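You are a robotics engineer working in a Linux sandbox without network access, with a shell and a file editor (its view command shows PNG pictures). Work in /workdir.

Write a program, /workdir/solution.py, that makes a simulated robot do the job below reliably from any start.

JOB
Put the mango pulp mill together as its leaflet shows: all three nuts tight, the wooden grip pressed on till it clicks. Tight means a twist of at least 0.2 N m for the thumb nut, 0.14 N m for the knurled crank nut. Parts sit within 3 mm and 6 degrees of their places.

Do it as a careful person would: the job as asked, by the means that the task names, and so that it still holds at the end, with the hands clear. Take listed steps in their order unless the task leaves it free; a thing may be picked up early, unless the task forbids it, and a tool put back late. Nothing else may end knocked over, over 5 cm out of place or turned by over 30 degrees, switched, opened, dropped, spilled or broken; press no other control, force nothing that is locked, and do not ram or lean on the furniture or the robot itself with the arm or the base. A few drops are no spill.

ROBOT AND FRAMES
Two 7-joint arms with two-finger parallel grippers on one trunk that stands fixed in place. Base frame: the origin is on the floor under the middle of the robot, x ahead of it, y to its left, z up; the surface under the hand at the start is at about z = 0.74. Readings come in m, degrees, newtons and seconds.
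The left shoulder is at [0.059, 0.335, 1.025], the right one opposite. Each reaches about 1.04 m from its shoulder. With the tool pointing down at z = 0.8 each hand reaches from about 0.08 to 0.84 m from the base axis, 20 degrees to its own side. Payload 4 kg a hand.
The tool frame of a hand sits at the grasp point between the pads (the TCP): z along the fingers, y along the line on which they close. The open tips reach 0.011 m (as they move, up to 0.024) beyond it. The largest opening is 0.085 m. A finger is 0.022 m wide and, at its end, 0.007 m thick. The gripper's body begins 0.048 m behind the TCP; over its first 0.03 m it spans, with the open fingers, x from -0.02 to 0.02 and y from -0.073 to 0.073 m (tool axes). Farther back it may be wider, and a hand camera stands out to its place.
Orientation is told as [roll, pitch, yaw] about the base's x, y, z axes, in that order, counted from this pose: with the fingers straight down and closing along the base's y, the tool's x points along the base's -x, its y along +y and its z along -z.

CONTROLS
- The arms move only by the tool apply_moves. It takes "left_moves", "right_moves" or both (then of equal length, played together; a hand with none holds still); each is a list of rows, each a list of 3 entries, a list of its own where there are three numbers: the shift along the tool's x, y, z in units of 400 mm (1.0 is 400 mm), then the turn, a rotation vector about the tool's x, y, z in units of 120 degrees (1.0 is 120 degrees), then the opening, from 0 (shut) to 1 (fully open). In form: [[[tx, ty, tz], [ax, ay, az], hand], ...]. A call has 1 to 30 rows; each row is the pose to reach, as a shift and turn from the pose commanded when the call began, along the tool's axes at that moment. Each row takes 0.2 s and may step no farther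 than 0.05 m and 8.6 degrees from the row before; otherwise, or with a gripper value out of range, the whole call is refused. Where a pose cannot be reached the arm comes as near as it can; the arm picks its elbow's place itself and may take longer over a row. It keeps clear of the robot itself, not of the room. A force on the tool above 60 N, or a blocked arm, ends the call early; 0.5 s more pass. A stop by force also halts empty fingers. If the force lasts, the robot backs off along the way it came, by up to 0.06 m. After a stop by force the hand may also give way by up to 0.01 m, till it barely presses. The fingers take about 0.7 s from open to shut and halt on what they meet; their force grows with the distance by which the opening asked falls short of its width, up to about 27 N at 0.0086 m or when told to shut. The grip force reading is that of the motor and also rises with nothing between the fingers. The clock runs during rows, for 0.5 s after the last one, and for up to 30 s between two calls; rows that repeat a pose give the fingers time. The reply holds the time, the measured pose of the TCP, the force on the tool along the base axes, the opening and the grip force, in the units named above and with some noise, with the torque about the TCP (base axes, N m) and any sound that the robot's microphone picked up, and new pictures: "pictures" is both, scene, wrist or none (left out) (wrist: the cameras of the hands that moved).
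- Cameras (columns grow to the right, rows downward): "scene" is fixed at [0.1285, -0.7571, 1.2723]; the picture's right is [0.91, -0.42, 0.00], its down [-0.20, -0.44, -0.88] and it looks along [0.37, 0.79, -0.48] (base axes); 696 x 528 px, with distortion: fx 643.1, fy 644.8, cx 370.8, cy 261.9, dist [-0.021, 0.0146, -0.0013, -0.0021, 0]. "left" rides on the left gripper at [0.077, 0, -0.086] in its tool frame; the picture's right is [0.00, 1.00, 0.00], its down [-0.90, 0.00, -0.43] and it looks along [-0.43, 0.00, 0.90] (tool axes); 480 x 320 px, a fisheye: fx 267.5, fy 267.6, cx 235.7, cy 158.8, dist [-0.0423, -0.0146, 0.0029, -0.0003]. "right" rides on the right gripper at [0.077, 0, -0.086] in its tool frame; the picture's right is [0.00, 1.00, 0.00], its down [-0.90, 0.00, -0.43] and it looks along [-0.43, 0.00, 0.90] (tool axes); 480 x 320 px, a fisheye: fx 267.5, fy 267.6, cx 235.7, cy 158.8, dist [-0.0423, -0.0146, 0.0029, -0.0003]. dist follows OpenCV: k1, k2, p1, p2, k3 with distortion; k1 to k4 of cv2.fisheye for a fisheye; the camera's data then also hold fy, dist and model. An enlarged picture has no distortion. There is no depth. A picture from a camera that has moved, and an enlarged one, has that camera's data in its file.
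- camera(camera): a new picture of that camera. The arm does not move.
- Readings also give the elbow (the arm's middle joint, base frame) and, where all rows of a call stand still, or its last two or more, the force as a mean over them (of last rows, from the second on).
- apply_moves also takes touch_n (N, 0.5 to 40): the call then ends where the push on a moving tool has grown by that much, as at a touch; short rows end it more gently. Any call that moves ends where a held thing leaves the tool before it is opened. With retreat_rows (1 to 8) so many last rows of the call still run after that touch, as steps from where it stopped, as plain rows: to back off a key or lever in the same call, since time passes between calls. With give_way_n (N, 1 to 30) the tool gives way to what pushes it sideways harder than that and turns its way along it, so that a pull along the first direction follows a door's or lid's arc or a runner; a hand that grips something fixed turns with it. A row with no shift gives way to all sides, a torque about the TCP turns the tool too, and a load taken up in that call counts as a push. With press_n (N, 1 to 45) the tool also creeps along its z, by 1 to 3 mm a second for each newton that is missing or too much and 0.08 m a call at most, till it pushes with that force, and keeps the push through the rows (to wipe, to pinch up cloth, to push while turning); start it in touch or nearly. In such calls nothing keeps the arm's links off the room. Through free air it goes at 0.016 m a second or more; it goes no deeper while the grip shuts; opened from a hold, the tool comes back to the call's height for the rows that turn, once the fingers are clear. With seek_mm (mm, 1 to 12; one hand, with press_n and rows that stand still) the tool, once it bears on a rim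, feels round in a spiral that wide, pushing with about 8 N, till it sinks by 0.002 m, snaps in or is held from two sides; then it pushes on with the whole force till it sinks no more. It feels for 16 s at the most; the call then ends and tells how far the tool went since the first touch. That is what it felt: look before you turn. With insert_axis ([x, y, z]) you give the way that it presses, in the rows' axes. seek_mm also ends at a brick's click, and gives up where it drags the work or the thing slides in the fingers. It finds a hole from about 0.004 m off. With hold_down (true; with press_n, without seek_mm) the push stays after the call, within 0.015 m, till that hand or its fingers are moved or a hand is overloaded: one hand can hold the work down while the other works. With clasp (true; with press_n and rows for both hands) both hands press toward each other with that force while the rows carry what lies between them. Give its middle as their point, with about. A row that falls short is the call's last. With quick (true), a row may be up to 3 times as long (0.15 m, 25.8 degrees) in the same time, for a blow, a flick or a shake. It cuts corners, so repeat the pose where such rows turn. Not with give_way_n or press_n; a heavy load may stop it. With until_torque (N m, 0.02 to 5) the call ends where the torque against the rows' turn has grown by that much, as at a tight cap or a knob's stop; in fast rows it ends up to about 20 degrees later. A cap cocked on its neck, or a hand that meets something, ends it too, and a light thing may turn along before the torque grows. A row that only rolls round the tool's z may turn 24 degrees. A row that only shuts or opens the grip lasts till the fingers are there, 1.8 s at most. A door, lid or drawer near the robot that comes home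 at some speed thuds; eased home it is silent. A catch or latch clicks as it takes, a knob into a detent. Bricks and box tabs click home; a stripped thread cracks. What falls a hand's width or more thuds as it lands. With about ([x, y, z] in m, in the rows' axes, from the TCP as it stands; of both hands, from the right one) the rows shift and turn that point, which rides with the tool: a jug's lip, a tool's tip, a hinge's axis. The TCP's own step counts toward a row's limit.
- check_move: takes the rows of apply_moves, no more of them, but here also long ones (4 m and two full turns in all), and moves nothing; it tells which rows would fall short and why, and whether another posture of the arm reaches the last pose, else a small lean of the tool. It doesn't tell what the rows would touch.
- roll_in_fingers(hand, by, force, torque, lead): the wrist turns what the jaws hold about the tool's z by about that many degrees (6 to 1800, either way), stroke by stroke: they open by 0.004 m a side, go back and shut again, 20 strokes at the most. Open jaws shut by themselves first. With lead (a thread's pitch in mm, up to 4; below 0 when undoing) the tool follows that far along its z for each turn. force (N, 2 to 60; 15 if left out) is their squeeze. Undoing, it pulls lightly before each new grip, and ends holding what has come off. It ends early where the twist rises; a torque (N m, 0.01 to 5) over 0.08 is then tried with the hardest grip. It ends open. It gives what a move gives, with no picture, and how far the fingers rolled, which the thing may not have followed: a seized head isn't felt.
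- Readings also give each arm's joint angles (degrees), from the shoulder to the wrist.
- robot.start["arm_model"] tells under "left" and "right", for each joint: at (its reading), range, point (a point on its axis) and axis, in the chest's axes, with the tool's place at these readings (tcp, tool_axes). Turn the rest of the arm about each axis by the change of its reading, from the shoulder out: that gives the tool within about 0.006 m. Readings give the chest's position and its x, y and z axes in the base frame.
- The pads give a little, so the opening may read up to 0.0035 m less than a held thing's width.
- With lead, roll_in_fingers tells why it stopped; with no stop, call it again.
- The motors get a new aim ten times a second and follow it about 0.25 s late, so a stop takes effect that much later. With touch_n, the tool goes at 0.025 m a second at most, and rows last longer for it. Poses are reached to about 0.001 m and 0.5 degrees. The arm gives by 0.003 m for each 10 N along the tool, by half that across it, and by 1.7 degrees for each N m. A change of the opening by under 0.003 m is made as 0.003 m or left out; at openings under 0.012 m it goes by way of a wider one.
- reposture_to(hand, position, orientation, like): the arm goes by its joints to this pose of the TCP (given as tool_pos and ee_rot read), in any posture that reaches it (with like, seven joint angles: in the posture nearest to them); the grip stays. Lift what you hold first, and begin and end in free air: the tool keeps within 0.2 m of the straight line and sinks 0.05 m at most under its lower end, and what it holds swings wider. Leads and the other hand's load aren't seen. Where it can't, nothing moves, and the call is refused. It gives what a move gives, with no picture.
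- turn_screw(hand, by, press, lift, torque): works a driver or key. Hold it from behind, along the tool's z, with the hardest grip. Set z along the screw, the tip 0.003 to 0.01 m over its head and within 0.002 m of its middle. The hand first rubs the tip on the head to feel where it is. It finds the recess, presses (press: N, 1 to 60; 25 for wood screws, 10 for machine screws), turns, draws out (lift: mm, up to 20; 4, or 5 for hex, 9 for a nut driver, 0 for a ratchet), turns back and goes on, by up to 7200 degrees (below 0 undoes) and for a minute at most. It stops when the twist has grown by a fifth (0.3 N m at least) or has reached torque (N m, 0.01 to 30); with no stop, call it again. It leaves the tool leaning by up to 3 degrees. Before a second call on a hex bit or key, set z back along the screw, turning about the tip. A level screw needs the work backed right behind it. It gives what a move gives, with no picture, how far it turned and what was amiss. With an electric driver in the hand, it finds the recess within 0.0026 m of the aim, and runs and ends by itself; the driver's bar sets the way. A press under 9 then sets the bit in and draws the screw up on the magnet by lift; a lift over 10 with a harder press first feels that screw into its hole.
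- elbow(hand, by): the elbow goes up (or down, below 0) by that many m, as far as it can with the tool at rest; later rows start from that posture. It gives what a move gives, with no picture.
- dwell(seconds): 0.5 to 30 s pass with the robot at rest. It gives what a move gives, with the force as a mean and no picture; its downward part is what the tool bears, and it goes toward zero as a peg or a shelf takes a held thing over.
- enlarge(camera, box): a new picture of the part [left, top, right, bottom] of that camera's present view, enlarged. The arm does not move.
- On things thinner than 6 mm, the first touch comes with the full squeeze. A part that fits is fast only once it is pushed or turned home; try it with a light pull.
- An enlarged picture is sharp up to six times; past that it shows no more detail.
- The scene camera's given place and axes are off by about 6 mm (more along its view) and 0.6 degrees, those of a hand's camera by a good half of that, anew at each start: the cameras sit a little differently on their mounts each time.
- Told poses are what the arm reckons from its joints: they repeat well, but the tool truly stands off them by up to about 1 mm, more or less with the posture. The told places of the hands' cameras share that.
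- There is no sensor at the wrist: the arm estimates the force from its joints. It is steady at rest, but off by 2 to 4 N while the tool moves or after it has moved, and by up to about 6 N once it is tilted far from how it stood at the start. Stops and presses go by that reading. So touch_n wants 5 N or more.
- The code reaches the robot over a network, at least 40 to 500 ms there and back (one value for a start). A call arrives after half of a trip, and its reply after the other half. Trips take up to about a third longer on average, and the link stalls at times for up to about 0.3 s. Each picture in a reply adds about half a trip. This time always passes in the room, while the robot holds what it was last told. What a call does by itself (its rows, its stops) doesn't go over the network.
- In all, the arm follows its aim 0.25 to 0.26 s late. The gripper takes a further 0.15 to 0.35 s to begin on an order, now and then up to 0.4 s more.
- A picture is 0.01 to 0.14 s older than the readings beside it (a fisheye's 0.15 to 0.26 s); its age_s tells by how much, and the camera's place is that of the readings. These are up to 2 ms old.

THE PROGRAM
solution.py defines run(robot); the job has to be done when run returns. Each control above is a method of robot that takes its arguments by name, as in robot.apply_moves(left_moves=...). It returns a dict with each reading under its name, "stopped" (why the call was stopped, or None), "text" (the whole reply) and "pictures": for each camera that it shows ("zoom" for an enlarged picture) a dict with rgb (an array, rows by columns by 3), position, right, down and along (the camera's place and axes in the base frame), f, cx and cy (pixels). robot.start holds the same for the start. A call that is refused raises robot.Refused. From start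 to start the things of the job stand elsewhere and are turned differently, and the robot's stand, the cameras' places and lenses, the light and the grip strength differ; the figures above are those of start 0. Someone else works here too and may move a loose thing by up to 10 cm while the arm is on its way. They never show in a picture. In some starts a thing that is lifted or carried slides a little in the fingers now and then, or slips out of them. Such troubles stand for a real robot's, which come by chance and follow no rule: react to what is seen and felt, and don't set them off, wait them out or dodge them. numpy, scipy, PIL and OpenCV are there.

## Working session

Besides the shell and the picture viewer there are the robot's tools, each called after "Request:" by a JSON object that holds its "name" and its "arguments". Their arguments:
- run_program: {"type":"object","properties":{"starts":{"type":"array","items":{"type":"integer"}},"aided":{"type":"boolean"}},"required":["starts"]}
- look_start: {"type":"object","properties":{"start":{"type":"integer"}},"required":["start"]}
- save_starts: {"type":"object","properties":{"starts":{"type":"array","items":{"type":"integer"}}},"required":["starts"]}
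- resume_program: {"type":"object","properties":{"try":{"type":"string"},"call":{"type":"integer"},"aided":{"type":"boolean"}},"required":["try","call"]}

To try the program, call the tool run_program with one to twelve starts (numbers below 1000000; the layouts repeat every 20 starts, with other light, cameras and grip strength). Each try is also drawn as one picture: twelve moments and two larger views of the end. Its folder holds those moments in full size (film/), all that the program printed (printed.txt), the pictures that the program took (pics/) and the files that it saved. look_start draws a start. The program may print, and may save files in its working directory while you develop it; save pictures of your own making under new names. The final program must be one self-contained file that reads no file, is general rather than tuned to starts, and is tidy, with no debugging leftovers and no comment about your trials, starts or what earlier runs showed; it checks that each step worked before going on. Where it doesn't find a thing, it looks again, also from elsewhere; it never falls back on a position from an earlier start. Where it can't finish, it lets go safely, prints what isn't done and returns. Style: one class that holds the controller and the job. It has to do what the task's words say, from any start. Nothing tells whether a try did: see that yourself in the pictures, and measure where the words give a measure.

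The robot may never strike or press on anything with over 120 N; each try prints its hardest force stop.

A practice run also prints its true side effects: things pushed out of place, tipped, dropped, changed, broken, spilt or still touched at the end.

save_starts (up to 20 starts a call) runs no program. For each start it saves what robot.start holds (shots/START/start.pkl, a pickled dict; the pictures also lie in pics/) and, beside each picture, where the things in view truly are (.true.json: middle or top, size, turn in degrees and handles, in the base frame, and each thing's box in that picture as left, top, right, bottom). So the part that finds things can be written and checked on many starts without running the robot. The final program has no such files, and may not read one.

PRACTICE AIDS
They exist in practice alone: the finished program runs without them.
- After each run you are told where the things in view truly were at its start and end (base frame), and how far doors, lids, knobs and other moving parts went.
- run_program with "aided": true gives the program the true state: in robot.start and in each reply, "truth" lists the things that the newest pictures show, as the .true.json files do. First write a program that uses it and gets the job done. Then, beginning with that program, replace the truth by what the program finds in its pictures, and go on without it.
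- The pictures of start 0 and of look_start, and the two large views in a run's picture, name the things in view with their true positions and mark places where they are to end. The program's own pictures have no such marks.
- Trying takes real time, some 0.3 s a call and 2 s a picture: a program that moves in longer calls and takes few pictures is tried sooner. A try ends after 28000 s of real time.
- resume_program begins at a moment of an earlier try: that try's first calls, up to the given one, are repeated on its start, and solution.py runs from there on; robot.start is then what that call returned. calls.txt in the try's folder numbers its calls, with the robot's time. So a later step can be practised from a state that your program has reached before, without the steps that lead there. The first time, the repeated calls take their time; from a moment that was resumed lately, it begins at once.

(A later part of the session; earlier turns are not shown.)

```bash
cd /workdir; cat src/d_job.py; echo ------; cat dev/dbg.py; echo ------; cat dev/x1.py
```

```text
class Failed(Exception):
    """A step did not work."""


LEFT, RIGHT = 'left', 'right'
SIDE = {LEFT: 1, RIGHT: -1}
OPEN = 85.0


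class MillJob:
    """The controller and the job."""

    def __init__(self, robot):
        self.robot = robot
        self.reading = robot.start
        self.lens = {hand: robot.start['pictures'][hand] for hand in SIDE}
        self.mount = {hand: self.tool(hand).inv() @ camera_pose(self.lens[hand]) for hand in SIDE}
        self.opening = {hand: OPEN for hand in SIDE}
        self.held = {hand: None for hand in SIDE}
        self.stand = None
        self.mounted = []
        self.seen = {}

    # ---- Moving ----

    def call(self, control, **arguments):
        reply = getattr(self.robot, control)(**arguments)
        if 'left_tool_pos' in reply:
            self.reading = reply
        return reply

    def tool(self, hand):
        roll, pitch, yaw = self.reading[hand + '_ee_rot']
        return Pose.tool(np.array(self.reading[hand + '_tool_pos']) * 1000, yaw, pitch, roll)

    def width(self, hand):
        return self.reading[hand + '_opening'] * 1000

    def force(self, hand):
        return np.array(self.reading[hand + '_contact_force'])

    @staticmethod
    def angles(hand, pose):
        """Yaw, pitch and roll of a tool pose, the yaw counted the way round that this wrist can turn."""
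        roll, pitch, yaw = Rotation.from_matrix(pose.R @ FINGERS_DOWN).as_euler('xyz', degrees=True)
        return np.array([wrap(yaw - 130 * SIDE[hand]) + 130 * SIDE[hand], pitch, roll])

    def play(self, hand, poses, **options):
        """One call of apply_moves that takes the tool through poses."""
        back = self.tool(hand).inv()
        rows = [[(step.p / 400).tolist(), (Rotation.from_matrix(step.R).as_rotvec(degrees=True) / 120).tolist(),
                 float(np.clip(self.opening[hand] / OPEN, 0, 1))] for step in (back @ pose for pose in poses)]
        return self.call('apply_moves', **{hand + '_moves': rows}, pictures='none', **options)

    def move(self, hand, goal, stride=45.0, rest=0, **options):
        """Moves the tool straight to goal, by stride mm a row at the most, and rests there for some rows."""
        while True:
            start = self.tool(hand)
            angles, turn = self.angles(hand, start), self.angles(hand, goal) - self.angles(hand, start)
            need = max(np.linalg.norm(goal.p - start.p) / stride, np.abs(turn).sum() / 8.0)
            share = min(1.0, 20 / max(need, 1e-6))
            speeds = np.ones(int(np.ceil(need * share + 1e-6)))
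            if stride > 5:
                speeds = np.r_[0.3, 0.7, speeds[2:], 0.7, 0.3] if need > 0.3 else speeds
            shares = np.r_[np.cumsum(speeds) / speeds.sum(), np.ones(rest if share == 1 else 0)] * share
            reply = self.play(hand, [Pose.tool(start.p + s * (goal.p - start.p), *(angles + s * turn)) for s in shares],
                              **options)
            if share == 1 or reply['stopped']:
                return reply
            if np.linalg.norm(self.tool(hand).p - start.p - share * (goal.p - start.p)) > 40:
                raise Failed(f'the {hand} arm cannot reach its goal')

    def settle(self, hand, goal, within=0.4, tries=5):
        """Moves to goal and corrects for the joints' friction till the tool is this near."""
        for attempt in range(tries):
            miss = goal.p - self.tool(hand).p
            turn = Rotation.from_matrix(goal.R @ self.tool(hand).R.T).as_rotvec(degrees=True)
            if np.linalg.norm(miss[:2]) < within and abs(miss[2]) < 1 and np.abs(turn).max() < 0.35:
                return
            self.move(hand, goal.shifted(-0.35 * miss * (np.linalg.norm(miss) < 1.5)), stride=15, rest=2)

    def set_opening(self, hand, opening):
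        self.opening[hand] = opening
        return self.play(hand, [self.tool(hand)] * 2)

    def travel(self, hand, goal, height):
        """Rises to height, crosses over and comes down to goal."""
        here = self.tool(hand)
        height = max(height, goal.p[2])
        if here.p[2] < height - 5:
            self.move(hand, Pose([*here.p[:2], height], here.R))
        if height > goal.p[2] + 5:
            self.move(hand, Pose([*goal.p[:2], height], goal.R))
        self.move(hand, goal, rest=3)

    # ---- Seeing ----

    def snap(self, hand, centre, half):
        """An enlarged picture about a direction of the hand's camera; both are tangents of angles."""
        lens = self.lens[hand]
        ends = np.array([centre - np.array([half, 0]), centre + np.array([half, 0])])
        radius = np.linalg.norm(ends, axis=1, keepdims=True) + 1e-9
        angle = np.arctan(radius)
        bent = angle * (1 + sum(k * angle ** (2 * i + 2) for i, k in enumerate(lens['dist'])))
        (left, top), (right, bottom) = ends / radius * bent * lens['f'] + [lens['cx'], lens['cy']]
        rows, columns = lens['rgb'].shape[:2]
        row = np.clip((top + bottom) / 2, 12, rows - 12)
        box_ = [np.clip(left, 0, columns - 40), row - 12, np.clip(right, 40, columns), row + 12]
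        return self.call('enlarge', camera=hand, box=[int(round(v)) for v in box_])['pictures']['zoom']

    def look(self, hand, points, margin=10.0):
        """A view that takes in these points with a margin."""
        tool = self.tool(hand)
        camera = tool @ self.mount[hand]
        rays = camera.inv()(np.reshape(points, (-1, 3)))
        depth = np.maximum(rays[:, 2:], 30)
        low = np.maximum(((rays[:, :2] - margin) / depth).min(0), [-1.0, -0.9])
        high = np.minimum(((rays[:, :2] + margin) / depth).max(0), [1.0, 0.9])
        picture = self.snap(hand, (low + high) / 2, np.clip((high - low).max() / 2, 0.15, 0.85))
        return View(picture, camera, tool, self.width(hand))

    def look_at(self, hand, bodies, margin=10.0):
        eye = (self.tool(hand) @ self.mount[hand]).p
        return self.look(hand, np.vstack([pose(solid.edges(pose.inv()(eye))[:, :3])
                                          for solids, pose in bodies for solid in solids]), margin)

    def calibrate(self, hand):
        """Finds how the hand's camera sits on its mount, by how the open gripper shows in it."""
        for shift in (0, 60, -60):
            self.travel(hand, Pose.tool([400 + shift, SIDE[hand] * 290, 1090], SIDE[hand] * 10), 1090)
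            fit = fit_mount(self.snap(hand, np.array([0, 0.4]), 0.6), self.mount[hand], self.width(hand))
            if fit.support > 0.8:
                self.mount[hand] = fit.pose
                return
        raise Failed(f'the {hand} camera could not be calibrated')

    def bodies(self, hand=None):
        """The stand, what is mounted on it, and what the hand holds."""
        found = [(STAND.solids, self.stand)] if self.stand else []
        found += [(part.solids, self.stand @ pose) for part, pose in self.mounted]
        if hand and self.held[hand]:
            found.append((self.held[hand][0].solids, self.tool(hand) @ self.held[hand][1]))
        return found

    def refine(self, hand, part, pose, span):
        """Looks closely for a loose part within span of pose."""
        view = self.look_at(hand, [(part.solids, pose)], span + 4)
        others = [] if part is STAND else self.bodies()
        turns = np.arange(-6, 6.1, 2) if part.period and span > 5 else (0.0,)
        pose = slide_search(view, part.solids, pose, span, others, turns=turns)
        return fit_edges([view], part.solids, pose, [3, 3, 1.0, 0, 0, 3 * bool(part.period)], others)

    def survey(self, hand, part):
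        """Finds a part on the table, from one lookout after another."""
        for x, y in ((400, 290), (480, 200), (340, 150), (480, 400)):
            self.travel(hand, Pose.tool([x, SIDE[hand] * y, 1090], SIDE[hand] * 10), 1090)
            tool = self.tool(hand)
            view = View(self.snap(hand, np.array([0, -0.05]), 0.75), tool @ self.mount[hand], tool, self.width(hand))
            for _, pose in spot(view, part, self.bodies()):
                fit = self.refine(hand, part, pose, 9)
                if fit.support > 0.7:
                    return fit.pose
        raise Failed(f'the {part.name} was not found')

    def find_stand(self):
        hand = LEFT
        self.stand = None
        self.travel(hand, Pose.tool([420, 60, 1090], 10), 1090)
        tool = self.tool(hand)
        view = View(self.snap(hand, np.array([0, 0.05]), 0.7), tool @ self.mount[hand], tool, self.width(hand))
        for _, pose in spot(view, STAND):
            pose = slide_search(view, STAND.solids, pose, 4, turns=np.arange(0, 180, 3))
            fit = self.refine(hand, STAND, pose, 6)
            if fit.support > 0.6:
                self.stand = fit.pose
                return
        raise Failed('the stand was not found')
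------


# ======== development only ========
import pickle, time
_LOG=open('log.txt','w'); _N=[0,0]; _JOB=[None]
def log(*a):
    _LOG.write(' '.join(str(np.round(x,2).tolist()) if isinstance(x,(np.ndarray,float)) else str(x) for x in a)+'\n'); _LOG.flush()
def ps(P):
    e=Rotation.from_matrix(P.R if P.R[2,2]>0 else P.R@FINGERS_DOWN).as_euler('xyz',degrees=True)
    return '(%.1f %.1f %.1f | %.1f %.1f %.1f)'%(*P.p,*e)
_call=MillJob.call
def _c(self,control,**k):
    _JOB[0]=self; r=_call(self,control,**k); _N[0]+=1
    if control in('enlarge','camera'): self.truth=r.get('truth'); return r
    if 'left_tool_pos' not in r: return r
    for h in ([k['hand']] if 'hand' in k else [h for h in SIDE if h+'_moves' in k] or SIDE):
        extra=[l for l in r['text'].split('\n') if not l.startswith(('clock','left_','right_','chest'))]
        o={a:b for a,b in k.items() if a not in('left_moves','right_moves','pictures','hand')}
        log(f"  #{_N[0]} t{r['clock']:.0f} {h[0]} {control[:5]}",o or '',ps(self.tool(h)),'F',r[h+'_contact_force'],'Mz',r[h+'_moment'][2],'w %.1f'%self.width(h),'j7 %.0f'%r[h+'_joint angles'][6],*extra)
    return r
MillJob.call=_c
_fit=fit_edges
def overlay(v,solids,pose,others):
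    im=(255*(v.rgb/255)**.8).astype(np.uint8).copy(); rows=visible_edges(solids,pose,v.camera.p,[v.gripper,*others])
    for u in v.project(pose(rows[:,:3])): cv2.circle(im,tuple(int(round(a*16)) for a in np.clip(u,-999,999)),10,(255,0,255),-1,cv2.LINE_AA,4)
    return im
def fit_edges(views,solids,pose,spread,others=(),**k):
    r=_fit(views,solids,pose,spread,others,**k); _N[1]+=1
    name=next((p.name for p in globals().values() if isinstance(p,Part) and any(s is solids[0] for s in p.solids)),'?')
    log(f'  FIT{_N[1]} {name}',ps(r.pose),'d',r.pose.p-(k.get('prior') or pose).p,'sup %.2f n %d'%(r.support,r.count))
    im=overlay(views[-1],solids,r.pose,others); cv2.putText(im,f'{_N[1]} {name} {r.support:.2f}',(4,16),0,.55,(255,255,0),1,cv2.LINE_AA)
    cv2.imwrite(f'fit{_N[1]:03d}.jpg',im[:,:,::-1],[1,92])
    pickle.dump(dict(views=[(v.rgb.astype(np.uint8),v.f,v.centre,v.camera.p,v.camera.R,v.tool.p,v.tool.R,v.width) for v in views],name=name,pose=(r.pose.p,r.pose.R),start=(pose.p,pose.R),
        mounted=[(p.name,q.p,q.R) for p,q in _JOB[0].mounted],stand=_JOB[0].stand and (_JOB[0].stand.p,_JOB[0].stand.R)),open(f'fit{_N[1]:03d}.pkl','wb'))
    return r
_vi=View.__init__
def _v(self,picture,camera,tool,opening): _vi(self,picture,camera,tool,opening); self.width=opening
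View.__init__=_v
def shot(job,name,cam='scene',X=None,size=200):
    if X is None: p=job.call('camera',camera=cam)['pictures'][cam]
    else:
        c=job.robot.start['pictures']['scene']; v=camera_pose(c).inv()(X); u=v[:2]/v[2]*c['f']+[c['cx'],c['cy']]; w=size/2/v[2]*c['f']; H,W=c['rgb'].shape[:2]
        p=job.call('enlarge',camera='scene',box=[int(max(0,u[0]-w*1.3)),int(max(0,u[1]-w)),int(min(W,u[0]+w*1.3)),int(min(H,u[1]+w))])['pictures']['zoom']
    cv2.imwrite(name+'.jpg',p['rgb'][:,:,::-1])
def truth(job,*names):
    for t in getattr(job,'truth',None) or []:
        if not names or any(n in t['name'] for n in names): log('  TRUE',t['name'],t['centre'],'yaw',t['yaw'],'tilt',t['tilt'],t['foot_top_z'])
------
def take(j,hand,part,yaw,grip_z,w,off=(0,0),roll=0,pose=None,squeeze=0):
    pose=pose or j.survey(hand,part)
    def G(pose):
        y=yaw if not part.period or part is PADDLE else pose.yaw+wrap(yaw-pose.yaw,180)
        T=Pose.tool(Pose.upright(pose.p,y)([*off,grip_z]),y,0,roll)
        return T.nudged([0,0,-tip_reach(w),0,0,0])
    j.opening[hand]=min(85,w+24); up=part.height-grip_z+20
    j.travel(hand,G(pose).shifted(up*UP),1000)
    pose=j.refine(hand,part,pose,5).pose; g=G(pose)
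    j.settle(hand,g.shifted((up-15)*UP),1); j.move(hand,g,stride=5,touch_n=10); j.settle(hand,g)
    j.set_opening(hand,squeeze); held=j.tool(hand).inv()@pose; log('HELD',part.name,ps(held))
    j.move(hand,g.shifted(40*UP),stride=15,rest=3); j.held[hand]=(part,held); inhand(j,hand)
def inhand(j,hand):
    part,held=j.held[hand]; P=j.tool(hand)@held; v=j.look_at(hand,[(part.solids,P)],6)
    r=fit_edges([v],part.solids,P,[1.5,1.5,1,2,2,2*bool(part.period)],pivot=held.inv().p); held=j.tool(hand).inv()@r.pose; j.held[hand]=(part,held); log('INHAND',ps(held))
def restand(j,hand):
    v=j.look_at(hand,[(STAND.solids,j.stand)],5); o=j.bodies(hand)[1:]
    j.stand=fit_edges([v],STAND.solids,slide_search(v,STAND.solids,j.stand,4,o),[3,3,1.5,0,0,2],o).pose
def put(j,hand,seat,yaw,hover,slow=12,over=2,keep=False,**k):
    part,held=j.held[hand]
    def G():
        P=j.stand@seat
        if not part.period: P=P.nudged([0,0,0,0,0,wrap(yaw-(P@held.inv()).yaw)])
        return P@held.inv()
    j.travel(hand,G().shifted(max(hover,0)*UP),j.stand.p[2]+215-held.inv().p[2]*0+held.p[2])
    restand(j,hand); inhand(j,hand); part,held=j.held[hand]; g=G(); log('GOAL',ps(g))
    j.settle(hand,g.shifted(slow*UP)); j.move(hand,g.shifted(-over*UP),stride=1.2,touch_n=7,**k); log('END',j.tool(hand).p-g.p)
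    return g
def release(j,hand,seat,more=10,up=60):
    part,held=j.held[hand]; j.set_opening(hand,j.width(hand)+more); j.held[hand]=None
    j.move(hand,j.tool(hand).shifted(up*UP),stride=15,rest=3)
    P=j.stand@seat; v=j.look_at(hand,[(part.solids,P)],6); o=j.bodies()
    r=fit_edges([v],part.solids,slide_search(v,part.solids,P,4,o),[3,3,3,2,2,5*bool(part.period)],o); rel=j.stand.inv()@r.pose; log('SEAT',part.name,ps(rel)); j.mounted.append((part,rel)); truth(j)
def run(robot):
    j=MillJob(robot)
    j.calibrate(RIGHT); j.calibrate(LEFT); j.find_stand(); sy=j.stand.yaw; y=sy+45+90*np.round((45-sy-45)/90)
    S=lambda z:Pose.upright((0,0,z))
    take(j,LEFT,CUP,30,48,58); put(j,LEFT,S(CUP_SEAT),y,110); shot(j,'s_cup',X=j.stand([0,0,90])); release(j,LEFT,S(CUP_SEAT),5,130)
    take(j,LEFT,HOPPER,30,52,3,(0,-51.8),10); put(j,LEFT,S(HOPPER_SEAT),y,50); shot(j,'s_hop',X=j.stand([0,0,120])); release(j,LEFT,S(HOPPER_SEAT),16,90)
    take(j,LEFT,SIEVE,30,5.5,20); put(j,LEFT,S(SIEVE_SEAT),y,60); release(j,LEFT,S(SIEVE_SEAT),12,90)
    take(j,LEFT,PADDLE,30,36,12); held=j.held[LEFT][1]; k=120*np.round((y-(j.stand@held.inv()).yaw)/120); seat=Pose.upright((0,0,PADDLE_SEAT),k)
    put(j,LEFT,seat,y,40,slow=20); release(j,LEFT,seat,16,70); shot(j,'s_pad',X=j.stand([0,0,140]))
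    j.travel(LEFT,Pose.tool([400,350,1090],10),1090)
```

```bash
cd /workdir; ls v | head -80; ls runs; ls runs/007_start0 | head -80; cat mont.py; cat dev/ld.py; cat shots/0/pics/*scene.true.json 2>/dev/null | head -c 5000; ls shots/0 shots/0/pics
```

```text
a.png
b.png
c.png
002_start0
003_start0
004_start0
005_start0
006_start0
006_start12
006_start9
007_start0
calls.txt
film
film.png
fit001.jpg
fit001.pkl
fit002.jpg
fit002.pkl
fit003.jpg
fit003.pkl
fit004.jpg
fit004.pkl
fit005.jpg
fit005.pkl
fit006.jpg
fit006.pkl
fit007.jpg
fit007.pkl
fit008.jpg
fit008.pkl
fit009.jpg
fit009.pkl
fit010.jpg
fit010.pkl
fit011.jpg
fit011.pkl
fit012.jpg
fit012.pkl
fit013.jpg
fit013.pkl
fit014.jpg
fit014.pkl
fit015.jpg
fit015.pkl
fit016.jpg
fit016.pkl
fit017.jpg
fit017.pkl
fit018.jpg
fit018.pkl
fit019.jpg
fit019.pkl
fit020.jpg
fit020.pkl
fit021.jpg
fit021.pkl
fit022.jpg
fit022.pkl
fit023.jpg
fit023.pkl
fit024.jpg
fit024.pkl
fit025.jpg
fit025.pkl
log.txt
pics
printed.txt
s_cup.jpg
s_hop.jpg
s_pad.jpg
solution.py
import sys
from PIL import Image
def mont(files,out,cols,scale=1):
    ims=[Image.open(f).convert('RGB') if isinstance(f,str) else Image.fromarray(f) for f in files]
    ims=[i.resize((int(i.width*scale),int(i.height*scale)),Image.LANCZOS) for i in ims]
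    w=max(i.width for i in ims);h=max(i.height for i in ims)
    rows=(len(ims)+cols-1)//cols
    M=Image.new('RGB',(w*cols,h*rows))
    for k,i in enumerate(ims): M.paste(i,((k%cols)*w,(k//cols)*h))
    M.save(out)
if __name__=='__main__':
    mont(sys.argv[4:],sys.argv[1],int(sys.argv[2]),float(sys.argv[3]))
import sys,pickle
exec(open('/workdir/src/a_geom.py').read()); exec(open('/workdir/src/b_parts.py').read())
FC=np.load('/workdir/dev/fcal.npy')
def view0(f,ci=None):
    d=pickle.load(open(f,'rb')); C=np.array([d['right'],d['down'],d['along']]).T; u,_,v=np.linalg.svd(C)
    cal=FC[ci if ci is not None else {'left':0,'right':3}[d['hand']]]
    cam=Pose(np.array(d['position'])*1e3,u@v).nudged(np.r_[cal[:3]*1e3,np.degrees(cal[3:])])
    return View(d,cam,Pose(d['tool'][0]*1e3,d['tool'][1]),85)
def overlay(v,items,k=1,gam=.8,crop=None,others=()):
    im=cv2.resize((255*(v.rgb/255)**gam).astype(np.uint8),None,fx=k,fy=k,interpolation=cv2.INTER_CUBIC); allp=[]
    for n,(sol,pose) in enumerate(items):
        rows=visible_edges(sol,pose,v.camera.p,[v.gripper,*others,*[it for m,it in enumerate(items) if m!=n]])
        for u in (v.project(pose(rows[:,:3]))+.5)*k-.5:
            cv2.circle(im,tuple(int(round(a*16)) for a in u),14,[(255,0,255),(0,255,255),(255,255,0)][n%3],-1,cv2.LINE_AA,4); allp.append(u)
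    if crop:
        a=np.array(allp); lo=np.maximum(a.min(0)-crop,0).astype(int); hi=(a.max(0)+crop).astype(int); im=im[lo[1]:hi[1],lo[0]:hi[0]]
    return im
def tile(ims,cols,out):
    rows=[]
    for k in range(0,len(ims),cols):
        h=max(i.shape[0] for i in ims[k:k+cols])
        rows.append(np.hstack([np.pad(i,((0,h-i.shape[0]),(0,2),(0,0))) for i in ims[k:k+cols]]))
    w=max(r.shape[1] for r in rows); cv2.imwrite(out,np.vstack([np.pad(r,((0,2),(0,w-r.shape[1]),(0,0))) for r in rows])[:,:,::-1])
{"time_s": 0.0, "things": [{"name": "pulp mill stand", "centre": [0.506, -0.012, 0.832], "size": [0.2, 0.12, 0.184], "yaw": -7.0, "tilt": 0, "foot_top_z": [0.74, 0.924], "box": [318, 187, 468, 337]}, {"name": "pulp cup", "centre": [0.417, 0.249, 0.773], "size": [0.058, 0.058, 0.058], "yaw": -90.0, "tilt": 0, "foot_top_z": [0.744, 0.802], "box": [262, 209, 295, 252]}, {"name": "mill hopper", "centre": [0.572, 0.374, 0.779], "size": [0.11, 0.11, 0.07], "yaw": -90.0, "tilt": 0, "foot_top_z": [0.744, 0.814], "handles": [[0.572, 0.321, 0.807]], "box": [306, 163, 362, 209]}, {"name": "sieve disc", "centre": [0.427, 0.374, 0.752], "size": [0.088, 0.088, 0.017], "yaw": -90.0, "tilt": 0, "foot_top_z": [0.744, 0.761], "handles": [[0.427, 0.374, 0.755]], "box": [243, 207, 279, 228]}, {"name": "mill paddle", "centre": [0.547, 0.241, 0.787], "size": [0.062, 0.071, 0.086], "yaw": -90.0, "tilt": 0, "foot_top_z": [0.744, 0.83], "handles": [[0.547, 0.251, 0.792]], "box": [326, 188, 361, 240]}, {"name": "shaft sleeve", "centre": [0.51, -0.181, 0.755], "size": [0.022, 0.022, 0.023], "yaw": -92.0, "tilt": 0, "foot_top_z": [0.744, 0.767], "box": [443, 348, 461, 373]}, {"name": "mill bridge", "centre": [0.582, -0.269, 0.772], "size": [0.19, 0.028, 0.008], "yaw": -92.0, "tilt": 0, "foot_top_z":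 [0.768, 0.776], "box": [489, 328, 604, 430]}, {"name": "mill crank", "centre": [0.507, -0.28, 0.759], "size": [0.069, 0.024, 0.03], "yaw": -92.0, "tilt": 0, "foot_top_z": [0.744, 0.774], "box": [471, 389, 515, 436]}, {"name": "thumb nut", "centre": [0.39, -0.182, 0.753], "size": [0.027, 0.027, 0.018], "yaw": -92.0, "tilt": 0, "foot_top_z": [0.744, 0.762], "box": [358, 377, 379, 400]}, {"name": "thumb nut", "centre": [0.388, -0.252, 0.753], "size": [0.027, 0.027, 0.018], "yaw": -92.0, "tilt": 0, "foot_top_z": [0.744, 0.762], "box": [380, 413, 404, 438]}, {"name": "knurled crank nut", "centre": [0.385, -0.332, 0.752], "size": [0.022, 0.022, 0.017], "yaw": -92.0, "tilt": 0, "foot_top_z": [0.744, 0.761], "box": [413, 463, 435, 488]}, {"name": "crank grip", "centre": [0.444, -0.349, 0.761], "size": [0.027, 0.027, 0.034], "yaw": -92.0, "tilt": 0, "foot_top_z": [0.744, 0.778], "box": [470, 443, 496, 479]}, {"name": "mill bowl tray", "centre": [0.502, 0.319, 0.747], "size": [0.25, 0.29, 0.014], "yaw": -90.0, "tilt": 0, "foot_top_z": [0.74, 0.754], "box": [222, 188, 407, 265]}, {"name": "mill crank tray", "centre": [0.482, -0.265, 0.754], "size": [0.25, 0.29, 0.028], "yaw": -92.0, "tilt": 0, "foot_top_z": [0.74, 0.768], "box": [321, 327, 635, 533]}, {"name": "pulp mill leaflet", "centre": [0.791, -0.051, 0.873], "size": [0.42, 0.193, 0.265], "yaw": -83.0, "tilt": 0, "foot_top_z": [0.74, 1.005], "box": [436, 84, 741, 366]}]}shots/0:
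pics
start.pkl

shots/0/pics:
000_left.json
000_left.png
000_left.true.json
000_right.json
000_right.png
000_right.true.json
000_scene.json
000_scene.png
000_scene.true.json
```

View /workdir/start0/pics/000_scene.png

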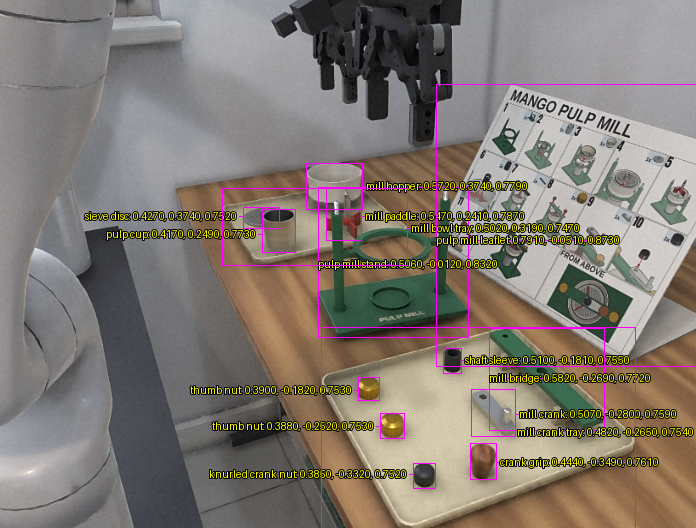

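```bash
cd /workdir; for d in runs/00[2-5]_start0; do echo $d; ls $d $d/pics | head -60 | tr '\n' ' '; echo; done; cat runs/007_start0/log.txt | cut -c1-200 | sed 's/left joints allow.*//' | sed -n 1,60p
```

```text
runs/002_start0
runs/002_start0: calls.txt film film.png leaf0.png leaf1.png leaf2.png leaf3.png leaf4.png leaf5.png leaf6.png pics printed.txt solution.py  runs/002_start0/pics: 000_left.json 000_left.png 000_right.json 000_right.png 000_scene.json 000_scene.png 001_zoom.json 001_zoom.png 002_zoom.json 002_zoom.png 003_zoom.json 003_zoom.png 004_zoom.json 004_zoom.png 005_zoom.json 005_zoom.png 006_zoom.json 006_zoom.png 007_zoom.json 007_zoom.png 
runs/003_start0
runs/003_start0: bridge_45.pkl bridge_45.png bridge_top.pkl bridge_top.png calls.txt crank_45.pkl crank_45.png crank_top.pkl crank_top.png cup_45.pkl cup_45.png cup_top.pkl cup_top.png film film.png grip_45.pkl grip_45.png grip_top.pkl grip_top.png hopper_30.pkl hopper_30.png hopper_45.pkl hopper_45.png hopper_top.pkl hopper_top.png knurl_45.pkl knurl_45.png knurl_top.pkl knurl_top.png nut_45.pkl nut_45.png nut_top.pkl nut_top.png paddle_30.pkl paddle_30.png paddle_30b.pkl paddle_30b.png paddle_45.pkl paddle_45.png paddle_top.pkl paddle_top.png pics printed.txt sieve_45.pkl sieve_45.png sieve_top.pkl sieve_top.png sleeve_45.pkl sleeve_45.png sleeve_top.pkl sleeve_top.png solution.py stand_30.pkl stand_30.png stand_full.pkl stand_full.png stand_top.pkl stand_top.png  
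runs/004_start0
runs/004_start0: cal_left_0.pkl cal_left_0.png cal_left_1.pkl cal_left_1.png cal_left_10.pkl cal_left_10.png cal_left_11.pkl cal_left_11.png cal_left_12.pkl cal_left_12.png cal_left_13.pkl cal_left_13.png cal_left_2.pkl cal_left_2.png cal_left_3.pkl cal_left_3.png cal_left_4.pkl cal_left_4.png cal_left_5.pkl cal_left_5.png cal_left_6.pkl cal_left_6.png cal_left_7.pkl cal_left_7.png cal_left_8.pkl cal_left_8.png cal_left_9.pkl cal_left_9.png cal_right_0.pkl cal_right_0.png cal_right_1.pkl cal_right_1.png cal_right_10.pkl cal_right_10.png cal_right_11.pkl cal_right_11.png cal_right_12.pkl cal_right_12.png cal_right_13.pkl cal_right_13.png cal_right_2.pkl cal_right_2.png cal_right_3.pkl cal_right_3.png cal_right_4.pkl cal_right_4.png cal_right_5.pkl cal_right_5.png cal_right_6.pkl cal_right_6.png cal_right_7.pkl cal_right_7.png cal_right_8.pkl cal_right_8.png cal_right_9.pkl cal_right_9.png calls.txt film film.png 
runs/005_start0
runs/005_start0: calls.txt film film.png pics printed.txt solution.py  runs/005_start0/pics: 000_left.json 000_left.png 000_right.json 000_right.png 000_scene.json 000_scene.png 001_zoom.json 001_zoom.png 002_left.json 002_left.png 
  #1 t2 r apply  (399.5 -290.2 1090.0 | -0.0 -0.2 -9.9) F [-1.5, 0.0, 0.4] Mz 0.11 w 85.1 j7 146 right joints allow a turn about the tool's z of: [330.0, -80.0]
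  #3 t4 l apply  (509.2 187.4 1090.8 | 0.0 0.0 0.0) F [0.1, -0.4, 0.2] Mz 0.0 w 85.1 j7 149 
  #4 t6 l apply  (400.5 289.6 1089.3 | -0.1 0.3 9.7) F [-0.2, -1.2, 0.4] Mz 0.12 w 85.1 j7 159 
  #6 t9 l apply  (421.0 60.3 1088.9 | 0.1 -0.3 10.3) F [-0.4, -0.3, 0.7] Mz 0.11 w 85.1 j7 119 
  FIT1 stand (505.6 -12.8 739.1 | 0.0 0.0 172.7) d [0.96, -0.08, -0.91] sup 0.76 n 780
  #9 t17 l apply  (400.1 290.1 1090.4 | 0.1 -0.1 10.1) F [-0.2, -0.4, 0.6] Mz 0.26 w 85.1 j7 159 
  FIT2 cup (417.6 247.9 744.1 | 0.0 0.0 0.0) d [-0.04, 0.18, 0.13] sup 0.81 n 250
  #12 t20 l apply  (417.8 247.6 999.6 | 0.3 0.2 29.8) F [-0.9, -0.4, 0.2] Mz 0.02 w 82.5 j7 128 
  #13 t22 l apply  (417.7 247.2 842.5 | -0.3 -0.1 30.3) F [0.6, 1.0, 1.4] Mz 0.16 w 82.5 j7 115 
  FIT3 cup (416.9 248.8 743.6 | 0.0 0.0 0.0) d [0.06, 0.17, -0.49] sup 0.86 n 242
  #15 t24 l apply  (417.0 248.4 826.1 | -0.3 -0.1 29.8) F [0.4, 0.4, 1.0] Mz 0.17 w 82.5 j7 114 
  #16 t26 l apply {'touch_n': 10} (416.7 248.8 812.2 | 0.1 0.2 29.8) F [0.5, 0.0, 1.0] Mz 0.22 w 82.5 j7 113 
  #17 t28 l apply  (416.6 248.9 812.5 | 0.1 0.2 29.8) F [0.3, 0.4, 1.0] Mz 0.23 w 57.6 j7 113 
HELD cup (-0.5 -0.4 68.9 | -0.0 -0.2 29.8)
  #18 t30 l apply  (417.4 248.9 851.4 | 0.1 0.1 30.3) F [-1.0, -0.1, -0.9] Mz 0.18 w 57.6 j7 116 
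  FIT4 cup (417.9 248.8 782.5 | 0.0 -0.1 0.5) d [0.0, 0.0, 0.0] sup 0.45 n 226
INHAND (-0.5 -0.4 68.9 | -0.0 -0.2 29.8)
  #20 t32 l apply  (417.0 248.9 1022.9 | 0.2 0.1 30.2) F [-0.7, 0.2, -0.3] Mz -0.02 w 57.6 j7 128 
  #21 t34 l apply  (505.3 -13.0 1023.1 | 0.2 -0.1 37.7) F [-0.1, -0.5, 0.1] Mz 0.14 w 57.6 j7 92 
  #22 t37 l apply  (505.4 -13.1 931.6 | 0.0 0.4 37.7) F [-0.4, -0.1, 1.0] Mz 0.15 w 57.6 j7 90 
  FIT5 stand (505.4 -12.8 739.6 | 0.0 0.0 172.3) d [-0.29, -0.85, 0.53] sup 0.83 n 523
  FIT6 cup (505.6 -13.4 862.7 | -0.2 0.1 7.9) d [-0.0, 0.0, 0.0] sup 0.50 n 226
INHAND (-0.5 -0.4 68.9 | -0.0 -0.2 29.8)
GOAL (505.1 -12.7 822.5 | 0.1 0.2 37.7)
  #25 t40 l apply  (504.7 -12.6 834.7 | 0.0 0.4 37.7) F [1.0, -0.3, 0.2] Mz 0.21 w 57.6 j7 87 
  #26 t44 l apply {'touch_n': 7} (505.7 -13.0 825.4 | -0.3 -0.1 37.7) F [-0.1, 0.8, 3.0] Mz 0.06 w 57.6 j7 86 
END [0.62, -0.29, 2.92]
  #28 t45 l apply  (505.6 -12.8 825.7 | 0.0 0.2 37.7) F [-1.0, 1.5, 1.8] Mz 0.07 w 62.5 j7 86 
  #29 t49 l apply  (505.2 -13.3 955.7 | 0.2 0.2 37.7) F [-0.9, 0.3, 0.4] Mz 0.06 w 62.7 j7 90 
  FIT7 cup (505.2 -12.6 754.1 | -0.2 0.2 172.3) d [0.06, 0.13, 0.51] sup 0.90 n 248
SEAT cup (0.2 -0.1 14.5 | -0.2 0.2 -0.0)
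  TRUE pulp mill stand [0.506, -0.012, 0.832] yaw -7.0 tilt 0 [0.74, 0.924]
  TRUE pulp cup [0.505, -0.013, 0.783] yaw -82.0 tilt 0 [0.754, 0.812]
  TRUE mill hopper [0.572, 0.374, 0.779] yaw -90.0 tilt 0 [0.744, 0.814]
  TRUE sieve disc [0.427, 0.374, 0.752] yaw -90.0 tilt 0 [0.744, 0.761]
  TRUE mill paddle [0.547, 0.241, 0.787] yaw -90.0 tilt 0 [0.744, 0.83]
  TRUE shaft sleeve [0.51, -0.181, 0.755] yaw -92.0 tilt 0 [0.744, 0.767]
  TRUE mill bridge [0.582, -0.269, 0.772] yaw -92.0 tilt 0 [0.768, 0.776]
  TRUE mill crank [0.507, -0.28, 0.759] yaw -92.0 tilt 0 [0.744, 0.774]
  TRUE thumb nut [0.39, -0.182, 0.753] yaw -92.0 tilt 0 [0.744, 0.762]
  TRUE thumb nut [0.388, -0.252, 0.753] yaw -92.0 tilt 0 [0.744, 0.762]
  TRUE knurled crank nut [0.385, -0.332, 0.752] yaw -92.0 tilt 0 [0.744, 0.761]
  TRUE crank grip [0.444, -0.349, 0.761] yaw -92.0 tilt 0 [0.744, 0.778]
  TRUE pulp mill leaflet [0.791, -0.051, 0.873] yaw -83.0 tilt 0 [0.74, 1.005]
  TRUE mill crank tray [0.482, -0.265, 0.754] yaw -92.0 tilt 0 [0.74, 0.768]
  TRUE mill bowl tray [0.502, 0.319, 0.747] yaw -90.0 tilt 0 [0.74, 0.754]
  #31 t51 l apply  (504.5 -13.8 1090.2 | 0.1 0.2 37.7) F [-0.4, -0.6, 0.2] Mz 0.13 w 62.7 j7 94 
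  #32 t54 l apply  (399.8 289.7 1090.1 | -0.1 -0.1 10.3) F [-1.2, -0.6, 0.3] Mz 0.07 w 62.7 j7 159 
  FIT8 hopper (571.9 372.6 744.3 | 0.0 0.0 0.0) d [-0.51, -0.29, 0.32] sup 0.70 n 390
  #35 t57 l apply  (600.6 323.4 999.8 | 10.2 0.1 29.8) F [0.3, -0.1, 0.4] Mz 0.09 w 26.8 j7 133 
  #36 t59 l apply  (600.2 324.8 859.6 | 9.9 -0.1 29.8) F [-0.4, 0.1, 0.9] Mz 0.21 w 26.8 j7 128 
  FIT9 hopper (572.4 373.3 743.9 | 0.0 0.0 0.0) d [0.08, 0.25, -0.39] sup 0.71 n 375
  #38 t62 l apply  (600.3 324.6 843.5 | 9.9 0.0 29.8) F [-0.5, -0.4, 1.4] Mz 0.08 w 26.8 j7 127 
  #39 t63 l apply {'touch_n': 10} (600.8 324.4 819.4 | 9.9 0.0 30.3) F [0.5, -0.2, 0.1] Mz 0.13 w 26.8 j7 126 
  #40 t64 l apply  (600.8 324.5 821.1 | 10.2 -0.5 29.8) F [0.7, -0.6, 0.6] Mz 0.09 w 26.8 j7 126 
  #41 t66 l apply  (600.3 325.2 820.5 | 10.0 0.4 30.3) F [0.6, -0.4, 1.4] Mz 0.11 w 26.8 j7 126 
  #42 t67 l apply  (600.5 324.6 820.5 | 10.2 0.0 29.8) F [-0.2, -0.2, 0.4] Mz 0.02 w 26.8 j7 126 
  #43 t69 l apply  (600.6 324.6 821.0 | 10.4 0.0 29.8) F [-0.5, 0.0, 1.5] Mz 0.03 w 4.4 j7 126 
HELD hopper (0.3 41.4 86.0 | 9.0 -5.1 29.4)
  #44 t71 l apply  (600.0 325.1 859.9 | 10.0 -0.1 30.2) F [0.3, -0.6, 0.5] Mz 0.09 w 4.4 j7 127 
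```

```bash
cd /workdir; python3 mont.py v/a.png 3 1.0 runs/002_start0/leaf[0-6].png; python3 -c "
from PIL import Image
print(Image.open('v/a.png').size)"
```

```text
(2088, 1572)
```

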